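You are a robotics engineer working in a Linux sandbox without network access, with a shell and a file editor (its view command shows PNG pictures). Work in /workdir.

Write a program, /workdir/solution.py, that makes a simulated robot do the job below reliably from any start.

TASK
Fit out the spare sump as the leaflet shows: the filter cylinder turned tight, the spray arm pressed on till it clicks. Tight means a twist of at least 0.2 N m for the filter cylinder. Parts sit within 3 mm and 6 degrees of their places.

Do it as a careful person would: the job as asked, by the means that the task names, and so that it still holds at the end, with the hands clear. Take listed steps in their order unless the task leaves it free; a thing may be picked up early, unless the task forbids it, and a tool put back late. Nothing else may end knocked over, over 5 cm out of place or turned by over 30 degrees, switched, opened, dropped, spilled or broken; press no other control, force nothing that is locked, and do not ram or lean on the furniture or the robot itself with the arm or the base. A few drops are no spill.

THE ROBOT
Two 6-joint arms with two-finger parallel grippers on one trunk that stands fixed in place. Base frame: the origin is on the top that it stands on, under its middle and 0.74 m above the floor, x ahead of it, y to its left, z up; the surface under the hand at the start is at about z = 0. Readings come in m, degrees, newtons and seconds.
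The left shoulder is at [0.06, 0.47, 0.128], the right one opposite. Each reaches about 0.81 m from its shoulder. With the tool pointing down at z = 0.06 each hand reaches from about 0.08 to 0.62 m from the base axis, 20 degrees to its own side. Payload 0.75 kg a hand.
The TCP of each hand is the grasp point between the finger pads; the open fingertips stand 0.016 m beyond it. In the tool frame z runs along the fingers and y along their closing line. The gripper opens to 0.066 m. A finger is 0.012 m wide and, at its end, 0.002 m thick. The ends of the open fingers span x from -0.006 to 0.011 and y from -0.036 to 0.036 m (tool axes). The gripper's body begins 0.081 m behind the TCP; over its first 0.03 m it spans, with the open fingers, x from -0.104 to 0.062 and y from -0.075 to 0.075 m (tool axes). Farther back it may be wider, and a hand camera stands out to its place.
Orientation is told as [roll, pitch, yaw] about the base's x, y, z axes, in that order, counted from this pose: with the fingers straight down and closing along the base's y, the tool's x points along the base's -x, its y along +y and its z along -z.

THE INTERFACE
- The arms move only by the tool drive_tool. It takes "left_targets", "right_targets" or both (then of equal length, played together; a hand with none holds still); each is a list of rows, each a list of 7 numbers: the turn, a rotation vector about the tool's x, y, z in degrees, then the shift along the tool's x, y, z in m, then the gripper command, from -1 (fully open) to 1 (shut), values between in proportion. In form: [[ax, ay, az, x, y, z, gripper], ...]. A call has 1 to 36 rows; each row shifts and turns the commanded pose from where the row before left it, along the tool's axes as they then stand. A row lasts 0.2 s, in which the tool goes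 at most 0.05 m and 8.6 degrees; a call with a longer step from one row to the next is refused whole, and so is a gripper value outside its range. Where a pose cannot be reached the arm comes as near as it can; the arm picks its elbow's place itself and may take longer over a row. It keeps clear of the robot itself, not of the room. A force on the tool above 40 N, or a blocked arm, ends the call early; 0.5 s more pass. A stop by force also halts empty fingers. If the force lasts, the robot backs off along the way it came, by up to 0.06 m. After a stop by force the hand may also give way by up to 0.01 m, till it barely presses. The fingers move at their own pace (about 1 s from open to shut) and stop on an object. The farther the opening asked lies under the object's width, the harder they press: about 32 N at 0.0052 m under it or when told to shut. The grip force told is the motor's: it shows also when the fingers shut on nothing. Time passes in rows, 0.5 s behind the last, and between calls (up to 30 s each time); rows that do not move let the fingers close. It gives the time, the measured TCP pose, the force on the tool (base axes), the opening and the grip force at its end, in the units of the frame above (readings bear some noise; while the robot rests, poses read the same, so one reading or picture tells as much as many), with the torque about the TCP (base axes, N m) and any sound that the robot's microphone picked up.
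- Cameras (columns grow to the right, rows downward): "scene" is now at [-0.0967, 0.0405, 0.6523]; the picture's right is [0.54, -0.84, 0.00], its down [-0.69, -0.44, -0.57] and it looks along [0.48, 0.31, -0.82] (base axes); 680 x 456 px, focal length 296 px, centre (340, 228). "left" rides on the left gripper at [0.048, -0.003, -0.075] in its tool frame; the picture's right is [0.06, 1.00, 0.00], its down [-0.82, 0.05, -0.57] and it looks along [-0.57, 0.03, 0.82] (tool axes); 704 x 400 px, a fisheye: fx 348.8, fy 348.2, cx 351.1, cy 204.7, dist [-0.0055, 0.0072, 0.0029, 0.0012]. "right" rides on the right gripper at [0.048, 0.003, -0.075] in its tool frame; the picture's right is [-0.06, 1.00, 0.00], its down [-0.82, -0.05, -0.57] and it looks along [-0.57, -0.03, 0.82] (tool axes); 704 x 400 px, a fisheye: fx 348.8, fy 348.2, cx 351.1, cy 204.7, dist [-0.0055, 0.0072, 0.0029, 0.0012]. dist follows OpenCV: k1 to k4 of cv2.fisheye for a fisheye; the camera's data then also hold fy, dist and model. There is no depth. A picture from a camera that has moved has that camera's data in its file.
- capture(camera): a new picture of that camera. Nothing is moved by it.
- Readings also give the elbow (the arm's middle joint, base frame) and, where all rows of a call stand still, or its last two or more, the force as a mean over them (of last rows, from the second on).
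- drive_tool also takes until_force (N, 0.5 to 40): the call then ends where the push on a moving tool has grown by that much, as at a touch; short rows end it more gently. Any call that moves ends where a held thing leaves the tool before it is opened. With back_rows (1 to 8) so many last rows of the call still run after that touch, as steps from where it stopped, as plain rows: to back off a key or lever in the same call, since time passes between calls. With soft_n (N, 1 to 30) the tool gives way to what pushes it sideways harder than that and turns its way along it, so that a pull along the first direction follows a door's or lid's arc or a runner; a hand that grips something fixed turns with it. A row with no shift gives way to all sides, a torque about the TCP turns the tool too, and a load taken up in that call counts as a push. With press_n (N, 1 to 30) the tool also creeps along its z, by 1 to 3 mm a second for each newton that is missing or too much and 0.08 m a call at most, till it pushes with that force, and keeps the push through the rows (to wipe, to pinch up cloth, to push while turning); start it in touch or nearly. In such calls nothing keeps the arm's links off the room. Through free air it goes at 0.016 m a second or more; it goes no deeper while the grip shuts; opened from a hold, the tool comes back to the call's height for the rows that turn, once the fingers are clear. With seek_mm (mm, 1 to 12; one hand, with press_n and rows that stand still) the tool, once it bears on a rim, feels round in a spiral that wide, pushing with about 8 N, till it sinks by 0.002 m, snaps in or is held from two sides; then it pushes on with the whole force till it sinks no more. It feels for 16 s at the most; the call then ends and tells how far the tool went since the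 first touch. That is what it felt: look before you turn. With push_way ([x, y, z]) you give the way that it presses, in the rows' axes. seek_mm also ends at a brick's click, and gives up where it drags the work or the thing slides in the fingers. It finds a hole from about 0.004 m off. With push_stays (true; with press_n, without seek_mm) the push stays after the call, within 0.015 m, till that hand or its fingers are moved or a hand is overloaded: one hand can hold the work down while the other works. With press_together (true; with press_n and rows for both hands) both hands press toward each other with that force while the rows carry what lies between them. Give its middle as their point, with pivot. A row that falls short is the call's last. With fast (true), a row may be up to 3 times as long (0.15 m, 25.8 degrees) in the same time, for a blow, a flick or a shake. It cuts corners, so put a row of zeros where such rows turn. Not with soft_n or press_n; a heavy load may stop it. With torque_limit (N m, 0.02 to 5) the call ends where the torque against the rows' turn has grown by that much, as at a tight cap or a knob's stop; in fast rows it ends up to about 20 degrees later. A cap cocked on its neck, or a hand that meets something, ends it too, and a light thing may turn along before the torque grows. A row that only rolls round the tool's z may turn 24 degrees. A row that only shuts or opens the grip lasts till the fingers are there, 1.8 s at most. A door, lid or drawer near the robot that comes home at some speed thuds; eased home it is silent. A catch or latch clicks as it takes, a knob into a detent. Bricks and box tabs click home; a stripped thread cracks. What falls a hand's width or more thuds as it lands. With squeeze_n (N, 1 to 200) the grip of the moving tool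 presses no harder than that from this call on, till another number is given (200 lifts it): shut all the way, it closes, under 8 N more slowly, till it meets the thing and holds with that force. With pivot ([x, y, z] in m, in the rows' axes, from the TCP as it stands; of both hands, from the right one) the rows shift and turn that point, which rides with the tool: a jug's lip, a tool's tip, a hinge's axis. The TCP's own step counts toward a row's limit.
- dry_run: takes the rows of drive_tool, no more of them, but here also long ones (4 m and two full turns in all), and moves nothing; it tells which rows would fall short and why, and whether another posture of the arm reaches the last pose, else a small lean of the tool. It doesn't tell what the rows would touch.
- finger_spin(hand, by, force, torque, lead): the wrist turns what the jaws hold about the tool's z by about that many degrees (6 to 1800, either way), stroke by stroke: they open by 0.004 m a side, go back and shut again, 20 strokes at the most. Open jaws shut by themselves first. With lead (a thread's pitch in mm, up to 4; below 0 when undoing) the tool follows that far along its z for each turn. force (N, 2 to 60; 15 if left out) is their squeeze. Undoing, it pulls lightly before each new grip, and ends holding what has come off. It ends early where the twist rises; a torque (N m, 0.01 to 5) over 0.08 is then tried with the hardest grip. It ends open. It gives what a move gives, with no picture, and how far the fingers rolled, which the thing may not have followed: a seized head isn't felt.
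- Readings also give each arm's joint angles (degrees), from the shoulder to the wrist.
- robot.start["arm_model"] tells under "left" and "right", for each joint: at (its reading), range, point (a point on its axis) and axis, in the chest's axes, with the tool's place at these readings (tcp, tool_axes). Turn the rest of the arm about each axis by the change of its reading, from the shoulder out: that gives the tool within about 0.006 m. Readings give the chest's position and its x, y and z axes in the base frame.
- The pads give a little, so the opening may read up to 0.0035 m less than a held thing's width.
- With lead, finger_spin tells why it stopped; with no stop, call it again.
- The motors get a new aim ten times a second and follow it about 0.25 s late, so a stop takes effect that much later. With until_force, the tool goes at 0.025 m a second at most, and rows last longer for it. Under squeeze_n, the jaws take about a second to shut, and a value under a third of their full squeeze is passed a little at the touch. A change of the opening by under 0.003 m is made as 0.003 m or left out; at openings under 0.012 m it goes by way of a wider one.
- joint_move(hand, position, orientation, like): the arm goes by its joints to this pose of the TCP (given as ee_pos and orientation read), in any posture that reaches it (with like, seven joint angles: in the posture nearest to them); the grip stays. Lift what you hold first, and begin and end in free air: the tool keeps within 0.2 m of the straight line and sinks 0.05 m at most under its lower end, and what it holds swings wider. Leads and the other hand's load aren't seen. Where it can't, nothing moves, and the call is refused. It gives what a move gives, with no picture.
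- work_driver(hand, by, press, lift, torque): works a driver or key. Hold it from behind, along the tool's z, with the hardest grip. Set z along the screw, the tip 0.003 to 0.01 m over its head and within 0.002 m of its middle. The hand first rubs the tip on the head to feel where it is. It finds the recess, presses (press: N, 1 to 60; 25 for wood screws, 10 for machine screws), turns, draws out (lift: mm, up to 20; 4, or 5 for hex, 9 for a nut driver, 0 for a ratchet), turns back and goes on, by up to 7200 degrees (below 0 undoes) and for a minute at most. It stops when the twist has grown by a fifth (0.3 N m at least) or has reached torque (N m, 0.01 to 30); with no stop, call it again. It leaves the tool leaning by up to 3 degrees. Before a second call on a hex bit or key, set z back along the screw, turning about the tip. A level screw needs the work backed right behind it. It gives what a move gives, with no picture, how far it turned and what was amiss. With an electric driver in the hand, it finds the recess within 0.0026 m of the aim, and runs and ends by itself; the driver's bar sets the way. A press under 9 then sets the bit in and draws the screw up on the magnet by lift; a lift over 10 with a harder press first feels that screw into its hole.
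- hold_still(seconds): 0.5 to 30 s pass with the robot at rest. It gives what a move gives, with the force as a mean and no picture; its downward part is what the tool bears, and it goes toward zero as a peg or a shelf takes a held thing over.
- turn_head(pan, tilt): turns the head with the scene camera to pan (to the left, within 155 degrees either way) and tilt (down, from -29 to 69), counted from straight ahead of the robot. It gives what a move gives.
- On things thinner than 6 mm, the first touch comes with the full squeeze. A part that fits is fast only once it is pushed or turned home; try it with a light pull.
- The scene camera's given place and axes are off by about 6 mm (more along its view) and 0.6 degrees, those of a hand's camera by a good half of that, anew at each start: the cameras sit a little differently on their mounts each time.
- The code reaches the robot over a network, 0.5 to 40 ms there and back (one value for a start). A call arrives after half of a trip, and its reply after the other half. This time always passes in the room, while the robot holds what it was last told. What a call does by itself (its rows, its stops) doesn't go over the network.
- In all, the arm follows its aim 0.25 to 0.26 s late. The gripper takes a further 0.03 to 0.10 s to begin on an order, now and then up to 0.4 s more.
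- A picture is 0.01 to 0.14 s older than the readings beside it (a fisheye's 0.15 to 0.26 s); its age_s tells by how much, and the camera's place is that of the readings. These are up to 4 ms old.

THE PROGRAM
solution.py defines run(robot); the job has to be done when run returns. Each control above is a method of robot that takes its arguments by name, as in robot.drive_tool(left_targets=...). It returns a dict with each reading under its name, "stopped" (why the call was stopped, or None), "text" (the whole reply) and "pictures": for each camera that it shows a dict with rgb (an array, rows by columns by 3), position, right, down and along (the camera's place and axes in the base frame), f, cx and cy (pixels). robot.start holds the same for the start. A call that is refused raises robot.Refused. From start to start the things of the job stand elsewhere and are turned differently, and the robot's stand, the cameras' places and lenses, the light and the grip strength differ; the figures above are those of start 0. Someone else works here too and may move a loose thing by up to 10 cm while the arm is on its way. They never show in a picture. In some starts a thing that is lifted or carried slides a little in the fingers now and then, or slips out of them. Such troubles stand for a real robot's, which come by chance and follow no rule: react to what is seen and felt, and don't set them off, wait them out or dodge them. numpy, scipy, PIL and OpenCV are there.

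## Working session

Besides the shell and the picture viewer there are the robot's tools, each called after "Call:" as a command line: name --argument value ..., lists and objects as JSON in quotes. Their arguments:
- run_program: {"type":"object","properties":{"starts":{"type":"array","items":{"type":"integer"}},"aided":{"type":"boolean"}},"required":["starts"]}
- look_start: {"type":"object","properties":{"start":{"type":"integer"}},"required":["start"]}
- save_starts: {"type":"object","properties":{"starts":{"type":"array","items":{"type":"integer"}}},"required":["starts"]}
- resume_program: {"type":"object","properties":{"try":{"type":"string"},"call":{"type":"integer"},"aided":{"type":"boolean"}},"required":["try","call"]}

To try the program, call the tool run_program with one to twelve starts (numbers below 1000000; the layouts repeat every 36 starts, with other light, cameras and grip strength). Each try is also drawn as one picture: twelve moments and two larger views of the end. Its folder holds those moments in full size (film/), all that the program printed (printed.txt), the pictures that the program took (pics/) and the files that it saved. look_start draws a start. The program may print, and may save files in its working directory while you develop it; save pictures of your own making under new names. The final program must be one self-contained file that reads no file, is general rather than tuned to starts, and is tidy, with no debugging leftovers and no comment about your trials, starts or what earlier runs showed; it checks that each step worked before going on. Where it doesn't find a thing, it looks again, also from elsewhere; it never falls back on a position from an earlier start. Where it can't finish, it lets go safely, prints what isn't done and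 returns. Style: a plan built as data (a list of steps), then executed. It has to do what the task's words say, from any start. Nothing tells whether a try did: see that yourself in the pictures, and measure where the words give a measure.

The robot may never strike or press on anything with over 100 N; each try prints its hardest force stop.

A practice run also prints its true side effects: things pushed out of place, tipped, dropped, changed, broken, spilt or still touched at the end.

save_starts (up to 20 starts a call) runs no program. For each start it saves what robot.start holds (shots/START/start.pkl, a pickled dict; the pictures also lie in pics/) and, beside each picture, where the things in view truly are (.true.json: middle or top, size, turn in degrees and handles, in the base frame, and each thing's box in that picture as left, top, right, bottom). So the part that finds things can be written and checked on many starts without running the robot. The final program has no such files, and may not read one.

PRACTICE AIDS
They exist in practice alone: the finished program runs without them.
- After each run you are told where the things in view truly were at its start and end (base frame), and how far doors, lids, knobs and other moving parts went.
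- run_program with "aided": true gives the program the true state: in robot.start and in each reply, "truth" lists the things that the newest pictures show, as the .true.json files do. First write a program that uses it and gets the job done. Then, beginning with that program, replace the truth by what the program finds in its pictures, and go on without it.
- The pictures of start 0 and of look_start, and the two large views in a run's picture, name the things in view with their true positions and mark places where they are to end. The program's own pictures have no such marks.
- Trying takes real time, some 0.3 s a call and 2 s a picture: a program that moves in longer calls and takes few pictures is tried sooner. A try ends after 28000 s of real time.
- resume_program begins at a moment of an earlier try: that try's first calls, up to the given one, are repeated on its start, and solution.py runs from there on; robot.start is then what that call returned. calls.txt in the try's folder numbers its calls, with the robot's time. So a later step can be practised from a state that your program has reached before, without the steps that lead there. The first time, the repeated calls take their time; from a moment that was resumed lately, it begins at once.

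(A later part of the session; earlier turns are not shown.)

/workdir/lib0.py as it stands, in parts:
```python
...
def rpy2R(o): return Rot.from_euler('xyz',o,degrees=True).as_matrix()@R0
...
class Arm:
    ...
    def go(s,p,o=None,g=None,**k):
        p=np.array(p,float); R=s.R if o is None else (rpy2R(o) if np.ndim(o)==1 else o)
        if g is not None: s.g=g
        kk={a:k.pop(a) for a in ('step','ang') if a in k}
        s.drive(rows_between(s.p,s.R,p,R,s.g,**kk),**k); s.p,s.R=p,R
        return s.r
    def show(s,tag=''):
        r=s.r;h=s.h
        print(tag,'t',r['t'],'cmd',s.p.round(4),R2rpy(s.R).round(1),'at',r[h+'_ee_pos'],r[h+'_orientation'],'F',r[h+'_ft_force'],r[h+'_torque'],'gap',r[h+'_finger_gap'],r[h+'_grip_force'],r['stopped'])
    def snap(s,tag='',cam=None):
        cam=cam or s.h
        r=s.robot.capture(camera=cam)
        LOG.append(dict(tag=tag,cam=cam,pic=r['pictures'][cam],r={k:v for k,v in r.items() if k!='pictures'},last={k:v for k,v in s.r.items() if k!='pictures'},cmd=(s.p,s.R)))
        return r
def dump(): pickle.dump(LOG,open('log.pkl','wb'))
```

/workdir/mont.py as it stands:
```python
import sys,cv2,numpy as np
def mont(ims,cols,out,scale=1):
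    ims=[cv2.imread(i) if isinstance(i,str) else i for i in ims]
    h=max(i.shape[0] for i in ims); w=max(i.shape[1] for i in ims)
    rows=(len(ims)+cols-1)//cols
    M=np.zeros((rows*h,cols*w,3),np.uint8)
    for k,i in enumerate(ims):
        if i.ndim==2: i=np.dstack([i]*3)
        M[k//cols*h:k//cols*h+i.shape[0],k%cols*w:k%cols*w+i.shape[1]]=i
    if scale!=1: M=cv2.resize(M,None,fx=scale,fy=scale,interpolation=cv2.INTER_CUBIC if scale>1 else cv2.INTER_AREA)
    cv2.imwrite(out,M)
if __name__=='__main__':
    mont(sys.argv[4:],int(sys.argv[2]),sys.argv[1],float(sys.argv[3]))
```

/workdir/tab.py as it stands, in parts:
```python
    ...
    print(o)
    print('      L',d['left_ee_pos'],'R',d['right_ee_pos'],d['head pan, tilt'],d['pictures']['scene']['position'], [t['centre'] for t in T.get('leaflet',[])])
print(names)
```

Call:
run_program --starts '[1]'

```text
start 1: the program ran to its end; ended at 67 s after 69 calls; force stops 0; side effects: none; picture: runs/005_start1/film.png
truly, at the start (base frame, m): flat filter screen middle [0.282, 0.163, 0.011], turned 165.0 degrees; bearing ring middle [0.41, -0.323, 0.006], turned 38.0 degrees; strainer basket middle [0.122, -0.317, 0.028], turned 25.0 degrees; short spray arm middle [0.228, -0.214, 0.013], turned -3.0 degrees; filter cylinder middle [0.448, -0.149, 0.034], turned -44.0 degrees; thumb nut middle [0.26, -0.551, 0.124], turned -90.0 degrees; pump housing middle [0.246, -0.605, 0.111], turned -90.0 degrees; chrome cover middle [0.305, 0.407, 0.011], turned 90.0 degrees; thumb nut middle [0.26, -0.659, 0.124], turned -90.0 degrees; chrome cover middle [0.385, 0.41, 0.011], turned 90.0 degrees; scrap tray middle [0.26, -0.437, 0.013], turned -92.0 degrees; stem cap middle [0.24, 0.565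, 0.008], turned 90.0 degrees; green handwheel middle [0.32, 0.322, 0.008], turned -56.0 degrees; chrome cover middle [0.465, 0.407, 0.011], turned 90.0 degrees; blue handwheel middle [0.406, 0.322, 0.008], turned -90.0 degrees; leaflet middle [0.514, -0.605, 0.133], turned -90.0 degrees
truly, at the end (base frame, m): flat filter screen middle [0.282, 0.163, 0.011], turned 165.0 degrees; bearing ring middle [0.41, -0.323, 0.006], turned 38.0 degrees; strainer basket middle [0.122, -0.317, 0.028], turned 25.0 degrees; short spray arm middle [0.228, -0.214, 0.013], turned -3.0 degrees; filter cylinder middle [0.451, -0.151, 0.034], turned -39.0 degrees; thumb nut middle [0.26, -0.551, 0.124], turned -90.0 degrees; scrap tray middle [0.26, -0.437, 0.013], turned -92.0 degrees; pump housing middle [0.246, -0.605, 0.111], turned -90.0 degrees; leaflet middle [0.619, -0.065, 0.133], turned -90.0 degrees; thumb nut middle [0.26, -0.659, 0.124], turned -90.0 degrees; green handwheel middle [0.32, 0.322, 0.008], turned -56.0 degrees; blue handwheel middle [0.406, 0.322, 0.008], turned -90.0 degrees; red handwheel middle [0.492, 0.322, 0.008], turned -73.0 degrees; leaflet middle [0.514, -0.605, 0.133], turned -90.0 degrees; chrome cover middle [0.305, 0.407, 0.011], turned 90.0 degrees; chrome cover middle [0.385, 0.41, 0.011], turned 90.0 degrees
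l t 26.3 cmd [ 0.44 -0.15  0.14] [ 0.  0. 50.] at [0.4401, -0.1537, 0.1372] [-0.2, 0.4, 50.2] F [-4.0, -3.8, -1.1] [0.04, -0.01, 0.02] gap 0.0659 0.0 None
ring t 29.6 cmd [ 0.4   -0.323  0.05 ] [0. 0. 0.] at [0.4016, -0.3221, 0.0545] [-0.2, -0.5, -0.1] F [0.5, 1.1, 1.5] [-0.02, 0.0, -0.01] gap 0.0659 0.1 None
ring t 31.2 cmd [ 0.38  -0.323  0.03 ] [  0. -30.   0.] at [0.3832, -0.3263, 0.0287] [-0.3, -29.6, -0.5] F [2.6, 1.3, -1.2] [-0.01, 0.01, 0.0] gap 0.0659 0.0 None
arm t 34.2 cmd [ 0.22  -0.214  0.1  ] [0. 0. 0.] at [0.2234, -0.2152, 0.1013] [-0.2, -0.4, 0.2] F [0.0, 0.0, 0.6] [-0.03, 0.02, 0.03] gap 0.0659 0.1 None
arm t 37.6 cmd [ 0.228 -0.214  0.06 ] [ 0.  0. 90.] at [0.229, -0.2142, 0.0613] [-0.7, 0.2, 89.9] F [-1.5, -0.3, 0.7] [0.01, -0.01, -0.08] gap 0.0659 0.0 None
arm t 39.1 cmd [ 0.228 -0.25   0.04 ] [30.  0. 90.] at [0.2281, -0.2526, 0.04] [29.3, 0.5, 90.1] F [-1.9, -2.2, 1.1] [0.0, -0.07, -0.05] gap 0.0659 0.1 None
bas t 43.7 cmd [ 0.122 -0.317  0.1  ] [0. 0. 0.] at [0.1261, -0.3157, 0.1005] [-0.4, -0.5, 0.2] F [1.3, 2.1, 0.6] [-0.04, 0.03, 0.07] gap 0.0659 0.0 None
bas t 46.6 cmd [ 0.122 -0.29   0.09 ] [  0.   0. -80.] at [0.1236, -0.2954, 0.0873] [0.6, -0.7, -79.9] F [0.4, -3.1, -0.8] [-0.05, 0.06, 0.04] gap 0.0659 0.0 None
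bas t 47.8 cmd [ 0.122 -0.27   0.07 ] [-15.   0. -80.] at [0.1225, -0.274, 0.0677] [-14.2, -0.6, -79.9] F [-1.9, -2.0, -0.6] [0.02, -0.04, -0.05] gap 0.0659 0.1 None
scr t 53.9 cmd [0.27 0.16 0.14] [0. 0. 0.] at [0.273, 0.1605, 0.142] [0.6, -0.3, -0.1] F [1.0, -0.8, 1.2] [0.02, 0.01, -0.03] gap 0.0659 0.1 None
scr t 55.1 cmd [0.31 0.16 0.06] [0. 0. 0.] at [0.3102, 0.1591, 0.062] [0.6, -0.3, 0.2] F [0.2, -0.8, 1.7] [0.01, 0.04, 0.07] gap 0.0659 0.0 None
scr t 56.6 cmd [0.28 0.16 0.05] [  0. -30.   0.] at [0.2828, 0.1623, 0.044] [1.5, -29.7, -0.6] F [2.1, -2.4, -0.5] [0.09, -0.03, -0.02] gap 0.0659 0.1 None
scr t 60.4 cmd [0.32 0.19 0.05] [-30.   0. -90.] at [0.3199, 0.1914, 0.0484] [-29.6, 0.7, -89.7] F [-3.2, 2.8, 0.0] [-0.03, -0.02, 0.06] gap 0.0659 0.1 None
sump t 63.9 cmd [0.34 0.03 0.2 ] [-10.   0. -70.] at [0.3435, 0.0309, 0.1942] [-9.2, 1.4, -69.7] F [-3.2, 4.2, -0.9] [0.03, 0.01, 0.02] gap 0.0659 0.1 None
sump t 65.3 cmd [0.35 0.05 0.14] [-50.   0. -90.] at [0.3453, 0.0394, 0.1682] [-26.8, 3.0, -78.4] F [-2.1, 2.0, -0.4] [0.01, -0.03, 0.05] gap 0.0659 0.1 None
sump t 66.9 cmd [0.35 0.02 0.19] [-15.   0. -90.] at [0.3361, 0.0156, 0.1873] [-2.9, 3.9, -78.3] F [0.8, -2.5, 0.2] [0.07, 0.03, 0.06] gap 0.0659 0.0 None
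```

```bash
cd /workdir; ls runs/005_start1; cat runs/005_start1/printed.txt | head -12; cat > showlog.py <<'E'
import sys,pickle,cv2,numpy as np
from mont import mont
L=pickle.load(open(sys.argv[1],'rb'))
idx=eval(sys.argv[2]); cols=int(sys.argv[3]); sc=float(sys.argv[4])
ims=[]
for i in idx:
    if i>=len(L): break
    im=np.ascontiguousarray(L[i]['pic']['rgb'][:,:,::-1]); im=np.clip((im/255.)**0.75*255,0,255).astype(np.uint8)
    cv2.putText(im,f"{i} {L[i]['tag']}",(5,20),0,0.7,(0,255,255),2); ims.append(im)
mont(ims,cols,'v/a.png',sc)
E
python3 showlog.py runs/005_start1/log.pkl "range(5,20)" 3 0.95
```

```text
calls.txt
film
film.png
log.pkl
pics
printed.txt
solution.py
sump t 10.0 cmd [ 0.32 -0.07  0.2 ] [0. 0. 0.] at [0.3229, -0.0709, 0.2021] [-0.3, -0.5, 0.3] F [1.0, 0.3, 1.8] [-0.04, 0.07, 0.06] gap 0.0659 0.1 None
sump t 11.0 cmd [ 0.33 -0.1   0.14] [0. 0. 0.] at [0.3311, -0.0992, 0.1313] [-1.4, 0.3, 0.0] F [2.3, 4.2, 0.0] [-0.05, 0.01, -0.08] gap 0.0659 0.1 None
sump t 12.7 cmd [ 0.33 -0.1   0.2 ] [  0.   0. -40.] at [0.3304, -0.0999, 0.1871] [-1.7, -0.6, -39.2] F [-0.9, 0.9, -2.3] [0.0, -0.01, 0.04] gap 0.0659 0.0 None
sump t 15.7 cmd [ 0.33 -0.1   0.2 ] [ 0.  0. 40.] at [0.3317, -0.0992, 0.1903] [-1.0, 1.0, 39.4] F [2.2, 3.7, 1.1] [-0.05, 0.03, -0.03] gap 0.0659 0.1 None
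sump t 17.9 cmd [ 0.35 -0.1   0.2 ] [ 0.  0. 90.] at [0.3484, -0.1009, 0.1968] [0.2, 1.0, 89.7] F [-4.1, -3.5, -2.3] [-0.04, -0.01, -0.03] gap 0.0659 0.0 None
sump t 19.4 cmd [ 0.35 -0.1   0.16] [25.  0. 90.] at [0.3511, -0.1006, 0.1572] [24.9, 1.2, 89.9] F [-5.5, -5.1, -1.7] [-0.05, -0.04, -0.07] gap 0.0659 0.0 None
sump t 20.8 cmd [ 0.35 -0.14  0.14] [50.  0. 90.] at [0.3518, -0.1402, 0.1385] [49.3, 0.8, 89.7] F [-4.2, -2.6, 0.3] [-0.08, -0.09, -0.07] gap 0.0659 0.1 None
sump t 21.9 cmd [ 0.35 -0.2   0.08] [50.  0. 90.] at [0.3506, -0.1963, 0.0781] [50.2, 0.3, 90.3] F [3.0, 3.4, 3.0] [0.09, -0.27, 0.01] gap 0.0653 0.1 None
cyl t 23.7 cmd [ 0.41 -0.21  0.08] [30.  0. 60.] at [0.4099, -0.2083, 0.0724] [30.5, 0.9, 60.8] F [5.3, 2.6, -0.4] [0.03, 0.02, 0.07] gap 0.0659 0.0 None
cyl t 25.3 cmd [ 0.42 -0.19  0.11] [ 0.  0. 50.] at [0.4223, -0.1911, 0.1025] [0.2, 1.0, 50.2] F [4.4, 3.5, 0.3] [-0.03, 0.06, 0.04] gap 0.0659 0.1 None
cyl t 26.3 cmd [ 0.44 -0.15  0.14] [ 0.  0. 50.] at [0.4401, -0.1537, 0.1372] [-0.2, 0.4, 50.2] F [-4.0, -3.8, -1.1] [0.04, -0.01, 0.02] gap 0.0659 0.0 None
ring t 29.6 cmd [ 0.4   -0.323  0.05 ] [0. 0. 0.] at [0.4016, -0.3221, 0.0545] [-0.2, -0.5, -0.1] F [0.5, 1.1, 1.5] [-0.02, 0.0, -0.01] gap 0.0659 0.1 None
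```

View /workdir/v/a.png

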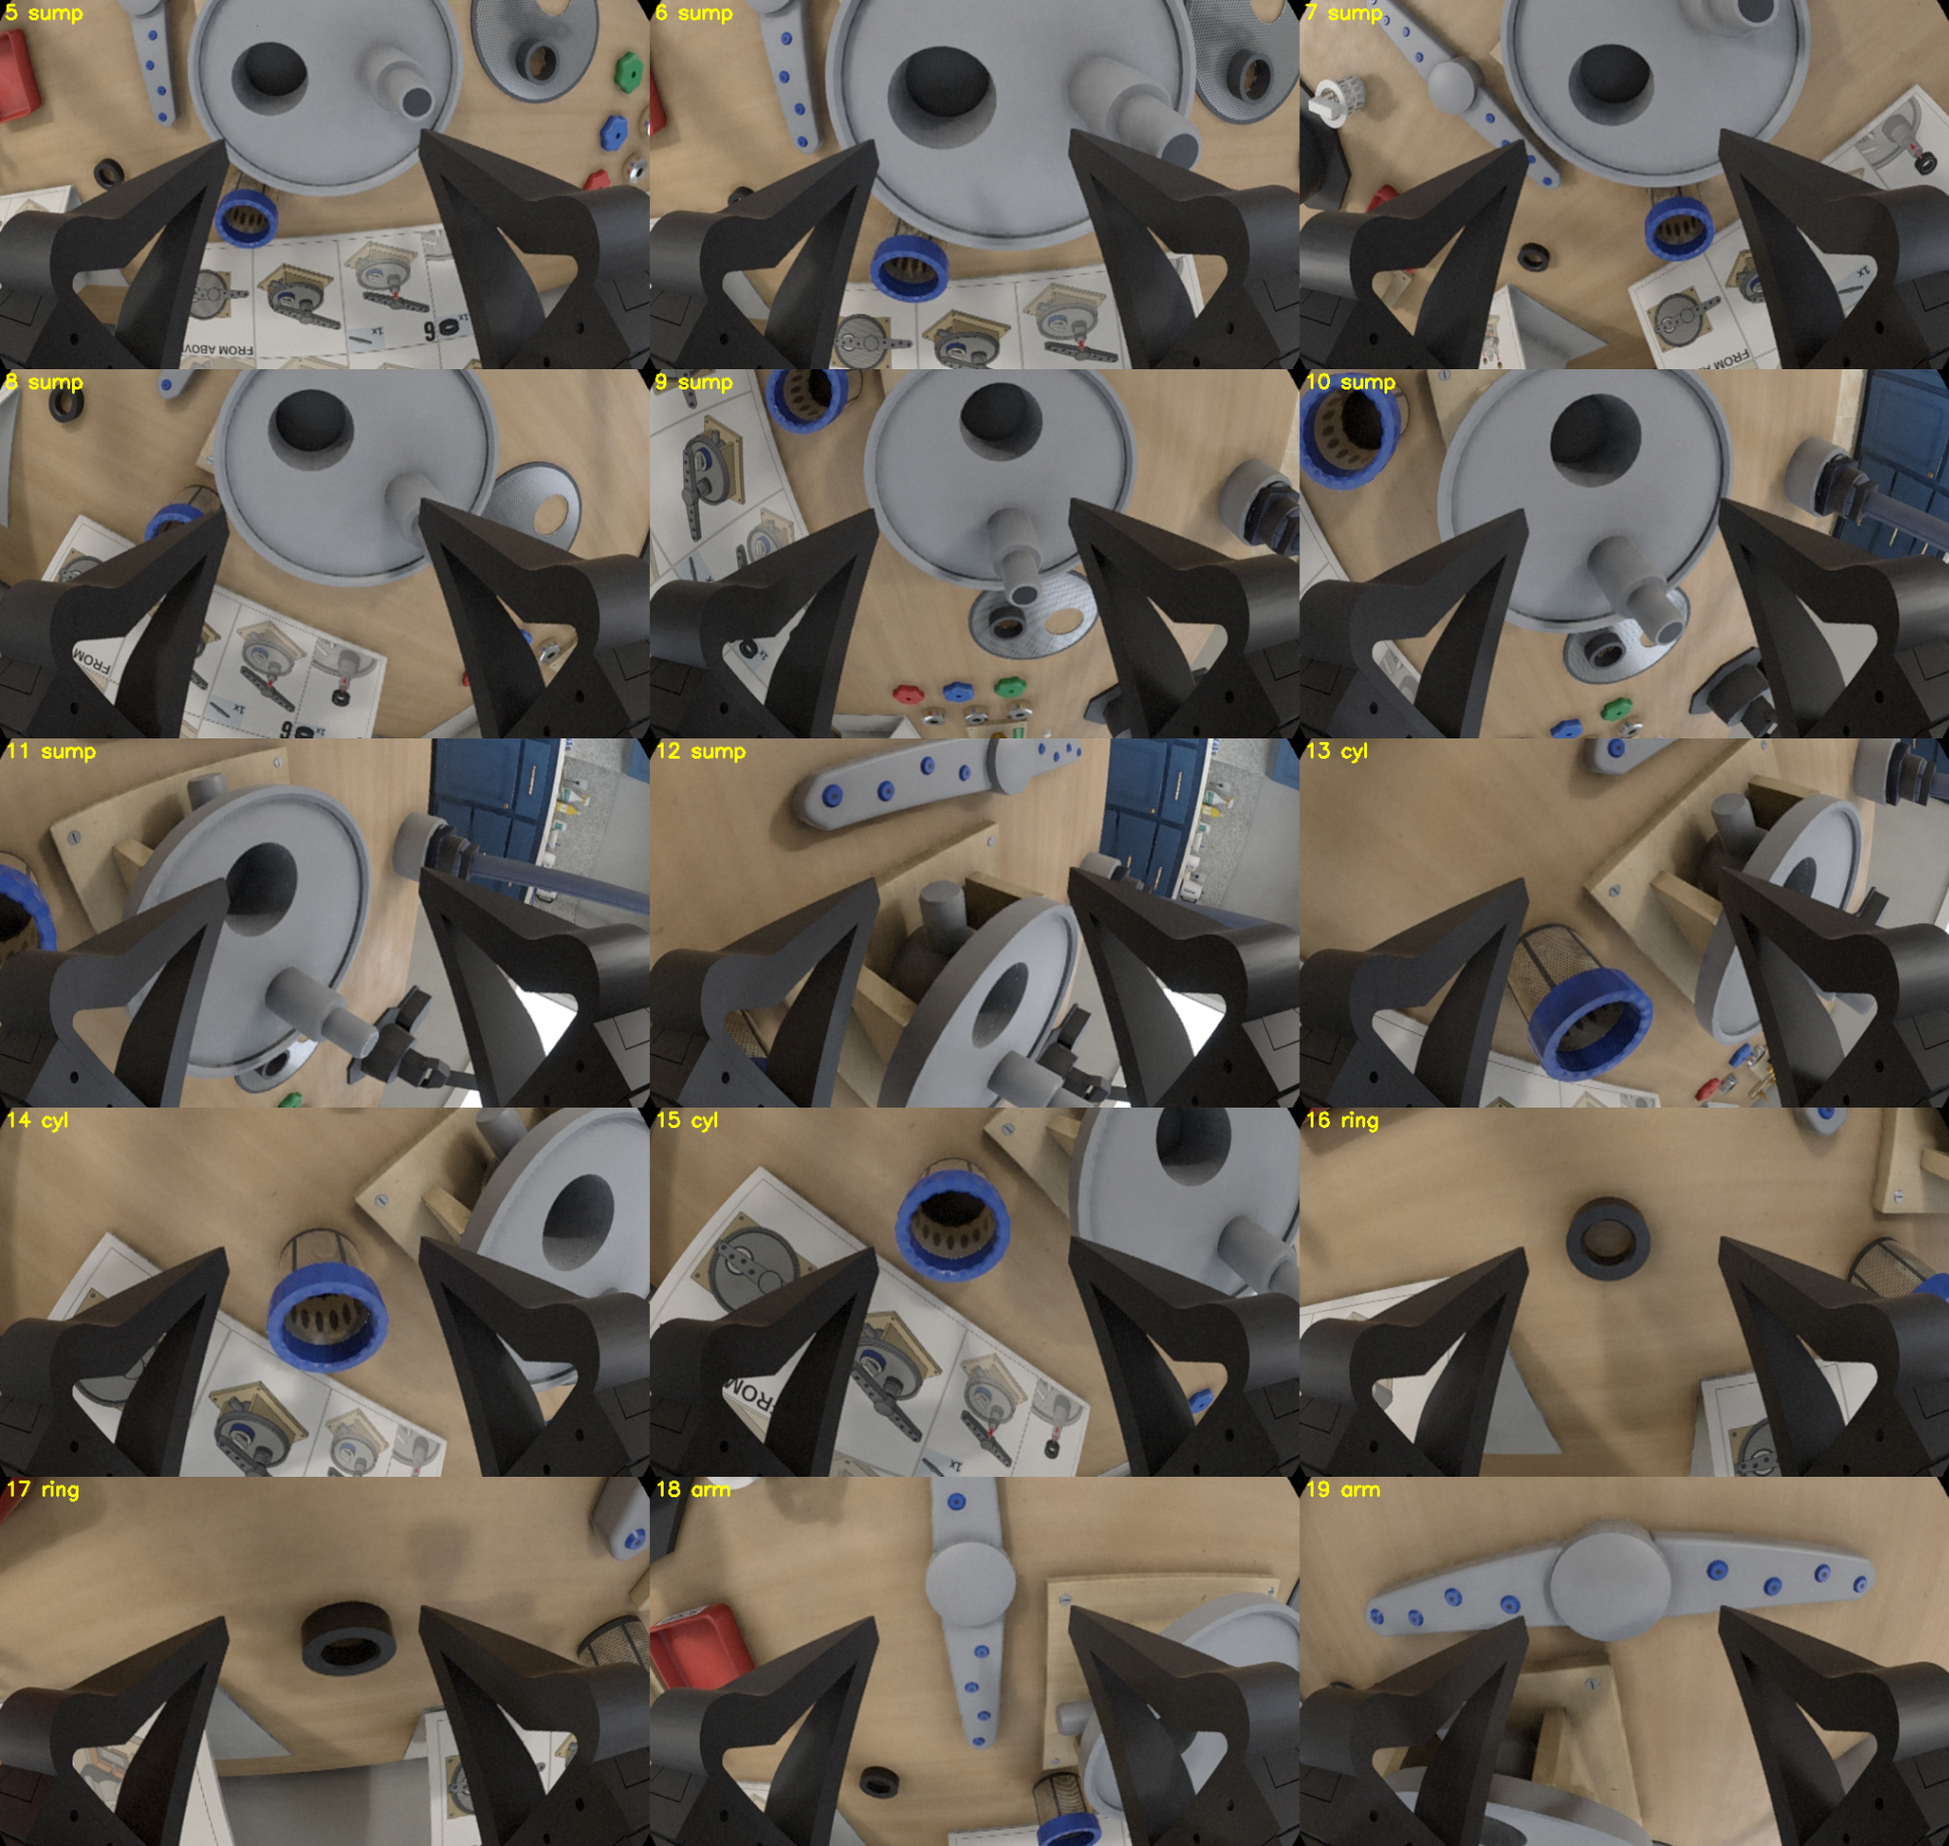

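```bash
cd /workdir; python3 showlog.py runs/005_start1/log.pkl "range(20,31)" 3 0.9
```

```text
(no output)
```

View /workdir/v/a.png

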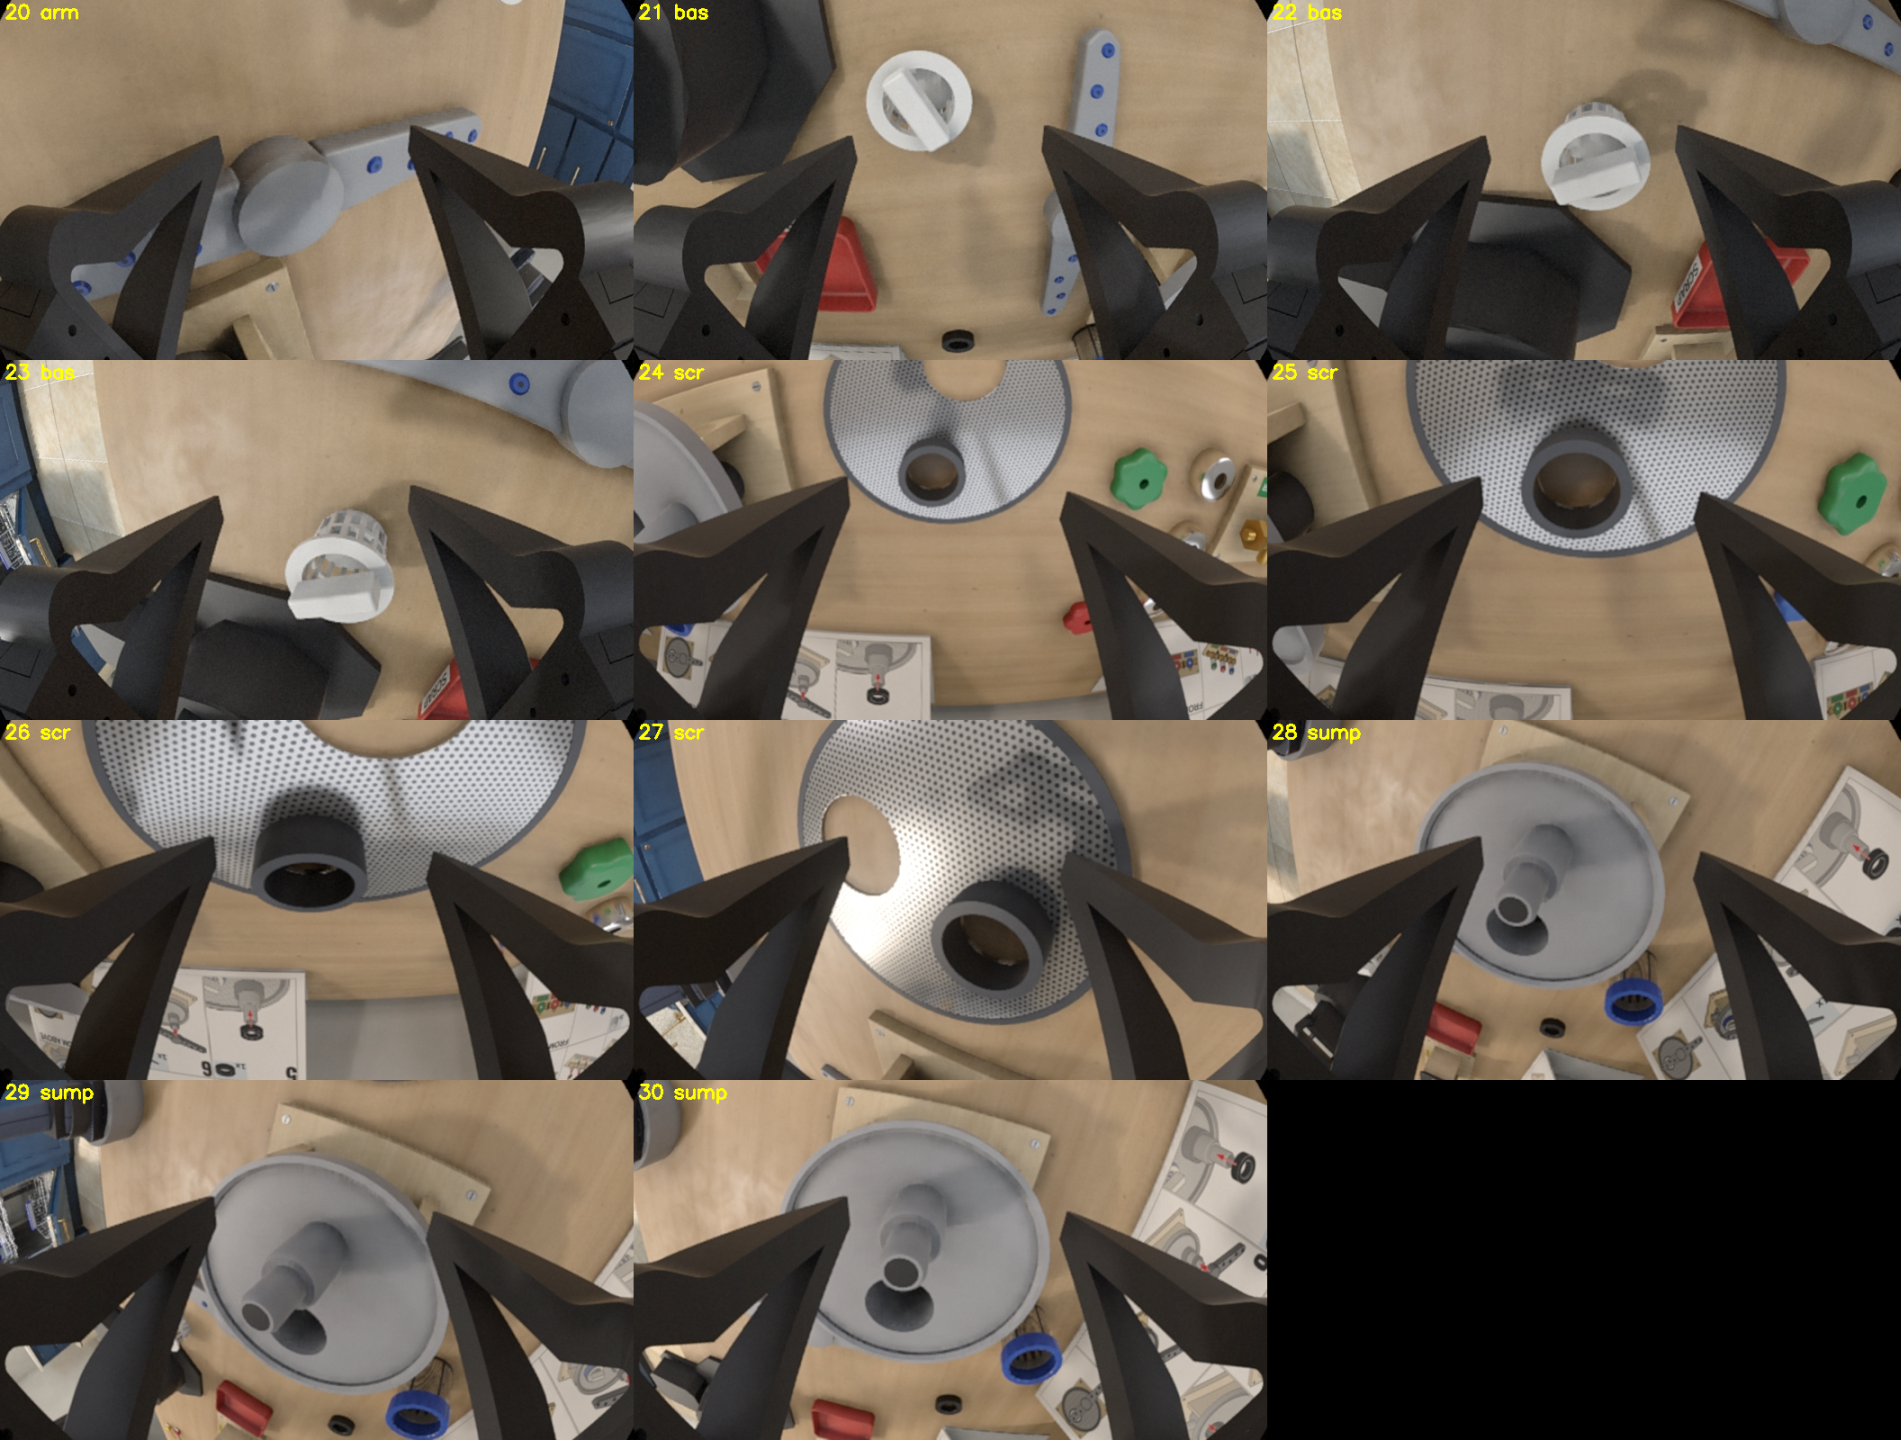

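```bash
cd /workdir; cat > vis0.py <<'E'
import numpy as np, cv2, pickle
from scipy.spatial.transform import Rotation as Rot
from scipy.optimize import least_squares
from scipy.ndimage import map_coordinates
from lib0 import *
def rv(v): return Rot.from_rotvec(v).as_matrix()
class Cam:
    def __init__(s,pic):
        s.pic=pic; s.rgb=pic['rgb']
        U,_,V=np.linalg.svd(np.array([pic['right'],pic['down'],pic['along']]).T); s.R=U@V
        s.t=np.array(pic['position'],float)
        s.f=np.array([pic['f'],pic.get('fy',pic['f'])]); s.c=np.array([pic['cx'],pic['cy']])-0.5
        s.k=pic.get('dist') if pic.get('model')=='fisheye' else None
    def pc(s,X):
        if s.k is None: return X[...,:2]/np.maximum(X[...,2:],1e-3)*s.f+s.c
        r=np.hypot(X[...,0],X[...,1])+1e-12; th=np.arctan2(r,X[...,2]); t2=th*th; k=s.k
        d=th*(1+t2*(k[0]+t2*(k[1]+t2*(k[2]+t2*k[3]))))
        return X[...,:2]*(d/r)[...,None]*s.f+s.c
    def proj(s,P,R=None,t=None):
        return s.pc((np.asarray(P)-(s.t if t is None else t))@(s.R if R is None else R))
    def rayc(s,uv):
        m=(np.asarray(uv,float)-s.c)/s.f
        if s.k is None:
            d=np.concatenate([m,np.ones_like(m[...,:1])],-1); return d/np.linalg.norm(d,axis=-1,keepdims=True)
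        d=np.linalg.norm(m,axis=-1)+1e-12; th=d.copy(); k=s.k
        for _ in range(5):
            t2=th*th; th=d/(1+t2*(k[0]+t2*(k[1]+t2*(k[2]+t2*k[3]))))
        return np.concatenate([m*(np.sin(th)/d)[...,None],np.cos(th)[...,None]],-1)
    def ray(s,uv): return s.rayc(uv)@s.R.T
    def onz(s,uv,z):
        d=s.ray(uv); return s.t+d*((z-s.t[2])/d[...,2])[...,None]
def zoom(rgb,box,k=4,gam=0.7,grid=20):
    x0,y0,x1,y1=box
    im=np.clip((rgb[y0:y1,x0:x1,::-1]/255.)**gam*255,0,255).astype(np.uint8)
    im=cv2.resize(im,None,fx=k,fy=k,interpolation=cv2.INTER_CUBIC)
    if grid:
        for x in range(-(-x0//grid)*grid,x1,grid): cv2.putText(im,str(x),(int((x-x0+.5)*k),12),0,0.4,(0,255,255),1); cv2.line(im,(int((x-x0+.5)*k),0),(int((x-x0+.5)*k),8),(0,255,255),1)
        for y in range(-(-y0//grid)*grid,y1,grid): cv2.putText(im,str(y),(8,int((y-y0+.5)*k)),0,0.4,(0,255,255),1); cv2.line(im,(0,int((y-y0+.5)*k)),(8,int((y-y0+.5)*k)),(0,255,255),1)
    return im
def dots(im,uv,box,k,col):
    for u,v in uv:
        if np.isfinite(u) and abs(u)<2000 and abs(v)<2000: cv2.circle(im,(int(round((u-box[0]+.5)*k*4)),int(round((v-box[1]+.5)*k*4))),5,col,-1,cv2.LINE_AA,2)
E
python3 - <<'E'
from vis0 import *
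from mont import mont
L=pickle.load(open('/workdir/runs/005_start1/log.pkl','rb'))
mont([zoom(L[6]['pic']['rgb'],(170,0,640,290),4,1.0)],1,'v/a.png')
E
```

```text
(no output)
```

View /workdir/v/a.png

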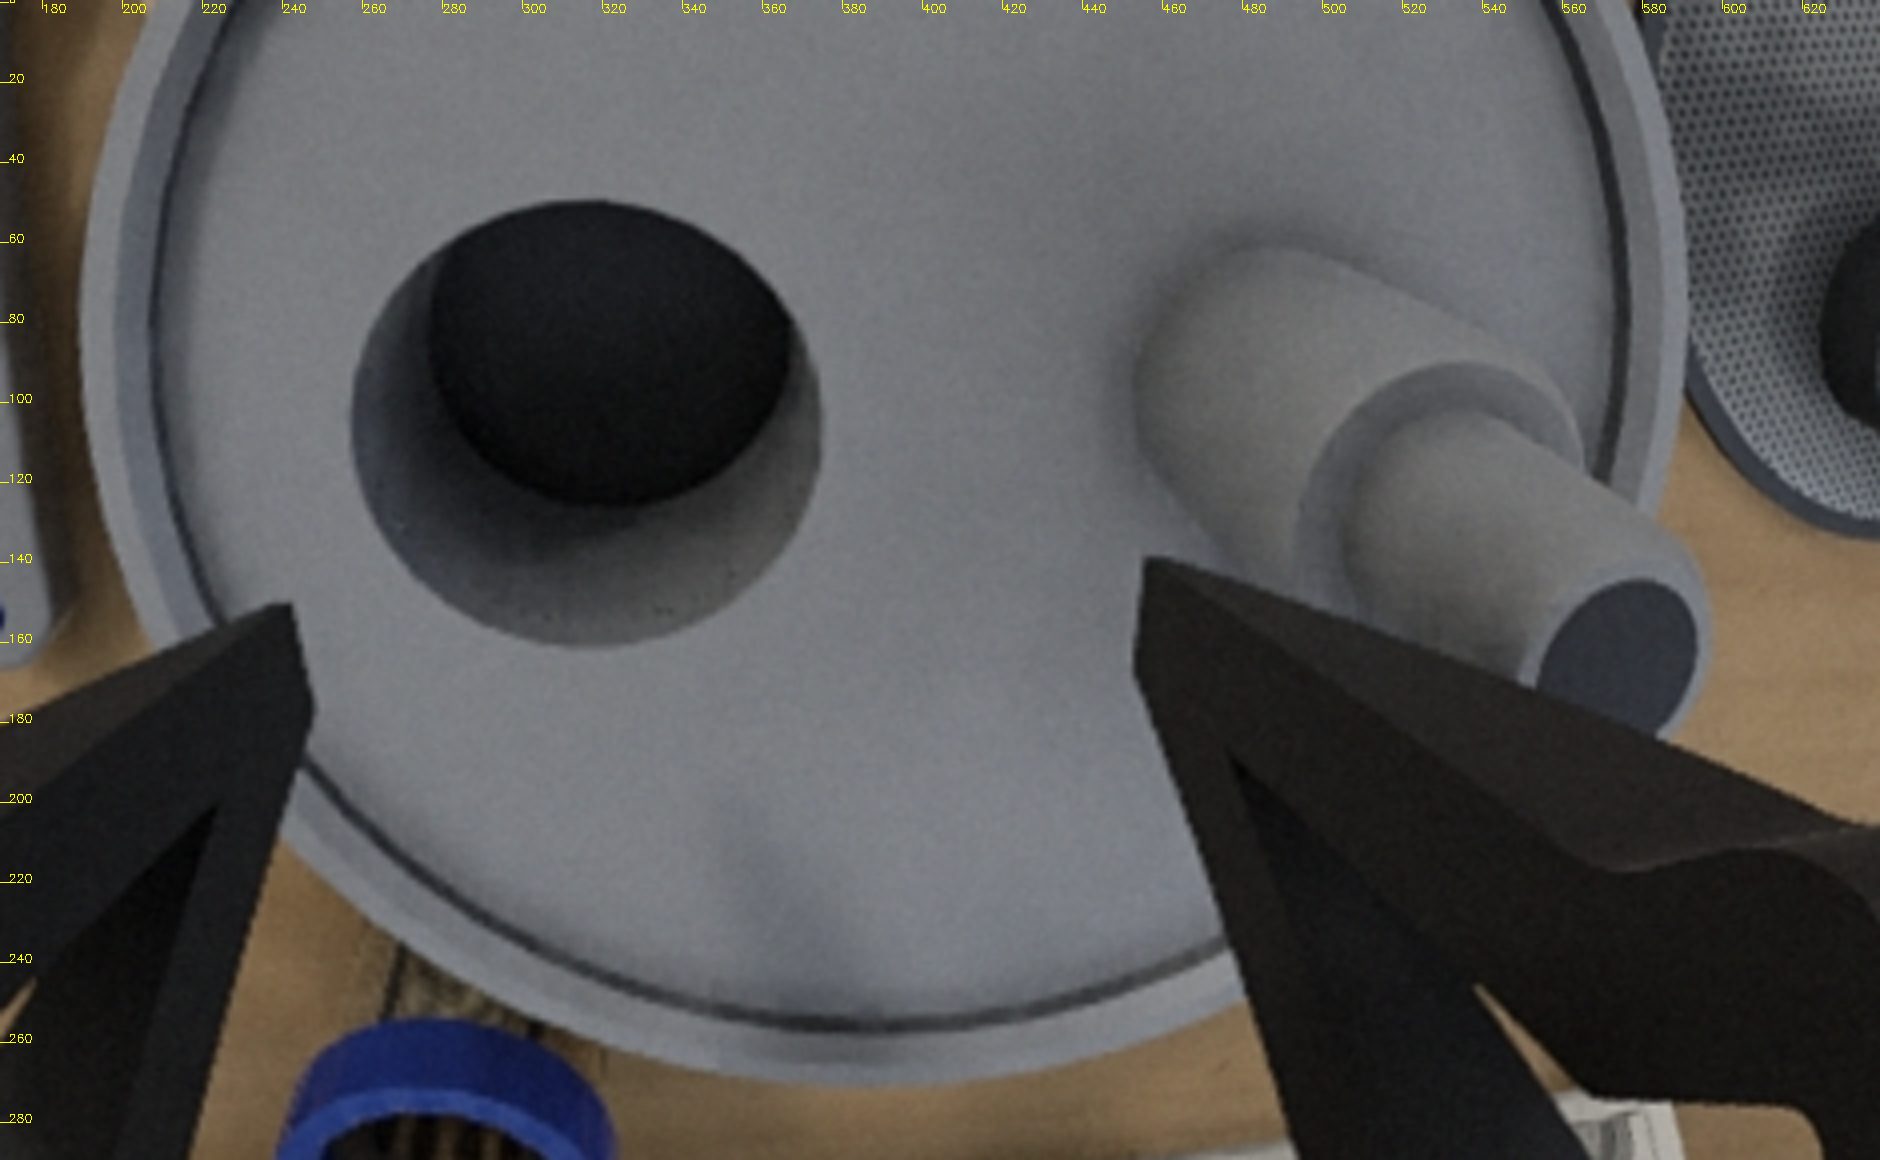

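```bash
cd /workdir; cat lib0.py > solution.py; cat >> solution.py <<'E'
def run(robot):
    A=Arm(robot,'right'); B=Arm(robot,'left')
    A.go([0.17,-0.25,0.2],[0,0,0]); B.go([0.2,0.25,0.2],[0,0,0])
    A.go([0.14,-0.2,0.06],[0,0,0]); B.go([0.12,0.2,0.06],[0,0,0])
    for g in [-1,-0.5,0,0.5,1,-1]:
        for X in (A,B):
            X.go(X.p,g=g); X.go(X.p); X.show('g'); X.snap('g%.1f'%g)
    A.go([0.2,-0.2,0.25]); B.go([0.2,0.2,0.25])
    A.go([0.2,-0.02,0.2],[0,0,0]); 
    B.go([0.2,0.12,0.25],rpy2R([0,0,-90])@Rot.from_euler('y',-45,degrees=True).as_matrix()); B.show(); B.snap('side')
    A.go(A.p,[0,0,90]); B.snap('front')
    A.go(A.p,[0,0,90],g=1);A.go(A.p); B.snap('front')
    dump()
E
```

```text
(no output)
```

Call:
run_program --starts '[22]'

```text
start 22: the program ran to its end; ended at 41 s after 50 calls; force stops 0; side effects: none; picture: runs/006_start22/film.png
truly, at the start (base frame, m): flat filter screen middle [0.351, 0.035, 0.011], turned 134.0 degrees; bearing ring middle [0.268, -0.414, 0.006], turned -124.0 degrees; strainer basket middle [0.415, -0.421, 0.028], turned -19.0 degrees; short spray arm middle [0.329, -0.336, 0.013], turned -5.0 degrees; filter cylinder middle [0.519, -0.431, 0.034], turned 144.0 degrees; stem cap middle [0.24, 0.465, 0.008], turned 90.0 degrees; chrome cover middle [0.305, 0.307, 0.011], turned 90.0 degrees; thumb nut middle [0.26, -0.651, 0.124], turned -90.0 degrees; chrome cover middle [0.385, 0.31, 0.011], turned 90.0 degrees; scrap tray middle [0.26, -0.537, 0.013], turned -92.0 degrees; chrome cover middle [0.465, 0.307, 0.011], turned 90.0 degrees; leaflet middle [0.618, 0.525, 0.133], turned -90.0 degrees; green handwheel middle [0.32, 0.222, 0.008], turned -56.0 degrees; pump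 housing middle [0.247, -0.705, 0.111], turned -90.0 degrees; blue handwheel middle [0.406, 0.222, 0.008], turned -90.0 degrees; thumb nut middle [0.26, -0.759, 0.124], turned -90.0 degrees
truly, at the end (base frame, m): flat filter screen middle [0.351, 0.035, 0.011], turned 134.0 degrees; bearing ring middle [0.268, -0.414, 0.006], turned -124.0 degrees; strainer basket middle [0.415, -0.421, 0.028], turned -19.0 degrees; short spray arm middle [0.329, -0.336, 0.013], turned -5.0 degrees; filter cylinder middle [0.519, -0.431, 0.034], turned 144.0 degrees; green handwheel middle [0.32, 0.222, 0.008], turned -56.0 degrees; chrome cover middle [0.305, 0.307, 0.011], turned 90.0 degrees; blue handwheel middle [0.406, 0.222, 0.008], turned -90.0 degrees; chrome cover middle [0.385, 0.31, 0.011], turned 90.0 degrees; red handwheel middle [0.492, 0.222, 0.008], turned -73.0 degrees; chrome cover middle [0.465, 0.307, 0.011], turned 90.0 degrees; stem cap middle [0.24, 0.465, 0.008], turned 90.0 degrees; leaflet middle [0.619, -0.165, 0.133], turned -90.0 degrees
g t 8.0 cmd [ 0.14 -0.2   0.06] [0. 0. 0.] at [0.143, -0.1999, 0.0626] [0.0, -0.3, 0.1] F [0.3, 0.7, 0.6] [-0.02, 0.04, 0.05] gap 0.0659 0.1 None
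g t 9.4 cmd [0.12 0.2  0.06] [0. 0. 0.] at [0.1236, 0.2023, 0.0621] [0.3, -0.7, -0.1] F [1.0, 0.0, 1.9] [0.07, 0.02, -0.03] gap 0.0659 0.0 None
g t 11.1 cmd [ 0.14 -0.2   0.06] [0. 0. 0.] at [0.1425, -0.2, 0.0619] [0.0, -0.3, 0.0] F [1.1, 0.1, 2.0] [0.03, 0.01, 0.02] gap 0.05 0.0 None
g t 12.8 cmd [0.12 0.2  0.06] [0. 0. 0.] at [0.1239, 0.2024, 0.0617] [0.2, -0.8, 0.0] F [1.1, -0.1, 1.1] [0.06, 0.05, -0.02] gap 0.05 0.1 None
g t 14.5 cmd [ 0.14 -0.2   0.06] [0. 0. 0.] at [0.1423, -0.2003, 0.0615] [-0.1, -0.3, 0.0] F [0.6, 0.9, 2.4] [-0.03, 0.02, 0.05] gap 0.0329 0.1 None
g t 16.2 cmd [0.12 0.2  0.06] [0. 0. 0.] at [0.1232, 0.2025, 0.0615] [0.3, -0.6, 0.1] F [0.0, -0.6, 0.9] [-0.01, 0.01, 0.01] gap 0.0329 0.0 None
g t 18.0 cmd [ 0.14 -0.2   0.06] [0. 0. 0.] at [0.142, -0.2008, 0.0612] [-0.2, -0.3, 0.0] F [0.2, 0.3, 0.3] [0.06, 0.05, 0.04] gap 0.0159 0.1 None
g t 19.7 cmd [0.12 0.2  0.06] [0. 0. 0.] at [0.1231, 0.2034, 0.0608] [0.6, -0.9, 0.2] F [0.8, 1.3, 1.0] [-0.06, -0.01, -0.05] gap 0.0159 0.0 None
g t 21.4 cmd [ 0.14 -0.2   0.06] [0. 0. 0.] at [0.1418, -0.2013, 0.061] [-0.3, -0.2, 0.0] F [0.7, -1.8, 1.3] [0.05, -0.04, 0.02] gap 0.0 26.1 None
g t 23.1 cmd [0.12 0.2  0.06] [0. 0. 0.] at [0.1224, 0.2036, 0.0605] [0.7, -0.7, 0.3] F [-0.7, 0.1, 0.3] [-0.04, -0.01, 0.05] gap 0.0 25.7 None
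g t 25.4 cmd [ 0.14 -0.2   0.06] [0. 0. 0.] at [0.1418, -0.2008, 0.0608] [-0.2, -0.3, 0.0] F [0.4, -0.4, 0.1] [0.03, 0.03, 0.04] gap 0.0659 0.1 None
g t 27.6 cmd [0.12 0.2  0.06] [0. 0. 0.] at [0.1231, 0.204, 0.0603] [0.8, -0.9, 0.1] F [0.8, -0.3, -0.1] [0.04, 0.03, 0.0] gap 0.0659 0.1 None
 t 36.0 cmd [0.2  0.12 0.25] [ -0. -45. -90.] at [0.1975, 0.1202, 0.2495] [0.9, -44.4, -90.8] F [-1.2, -0.6, 1.4] [0.06, 0.06, 0.02] gap 0.0659 0.0 None
```

```bash
cd /workdir; python3 showlog.py runs/006_start22/log.pkl "[0,1,4,8,9,12,13,14]" 3 0.9; cut -c1-20,100-220 runs/006_start22/printed.txt
```

```text
g t 8.0 cmd [ 0.14 -, 0.6] [-0.02, 0.04, 0.05] gap 0.0659 0.1 None
g t 9.4 cmd [0.12 0.1.9] [0.07, 0.02, -0.03] gap 0.0659 0.0 None
g t 11.1 cmd [ 0.14  2.0] [0.03, 0.01, 0.02] gap 0.05 0.0 None
g t 12.8 cmd [0.12 0 1.1] [0.06, 0.05, -0.02] gap 0.05 0.1 None
g t 14.5 cmd [ 0.14 0.9, 2.4] [-0.03, 0.02, 0.05] gap 0.0329 0.1 None
g t 16.2 cmd [0.12 0 0.9] [-0.01, 0.01, 0.01] gap 0.0329 0.0 None
g t 18.0 cmd [ 0.14 .3, 0.3] [0.06, 0.05, 0.04] gap 0.0159 0.1 None
g t 19.7 cmd [0.12 01.0] [-0.06, -0.01, -0.05] gap 0.0159 0.0 None
g t 21.4 cmd [ 0.14 1.8, 1.3] [0.05, -0.04, 0.02] gap 0.0 26.1 None
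g t 23.1 cmd [0.12 0 0.3] [-0.04, -0.01, 0.05] gap 0.0 25.7 None
g t 25.4 cmd [ 0.14 -0.4, 0.1] [0.03, 0.03, 0.04] gap 0.0659 0.1 None
g t 27.6 cmd [0.12 0-0.1] [0.04, 0.03, 0.0] gap 0.0659 0.1 None
 t 36.0 cmd [0.2  0..2, -0.6, 1.4] [0.06, 0.06, 0.02] gap 0.0659 0.0 None
```

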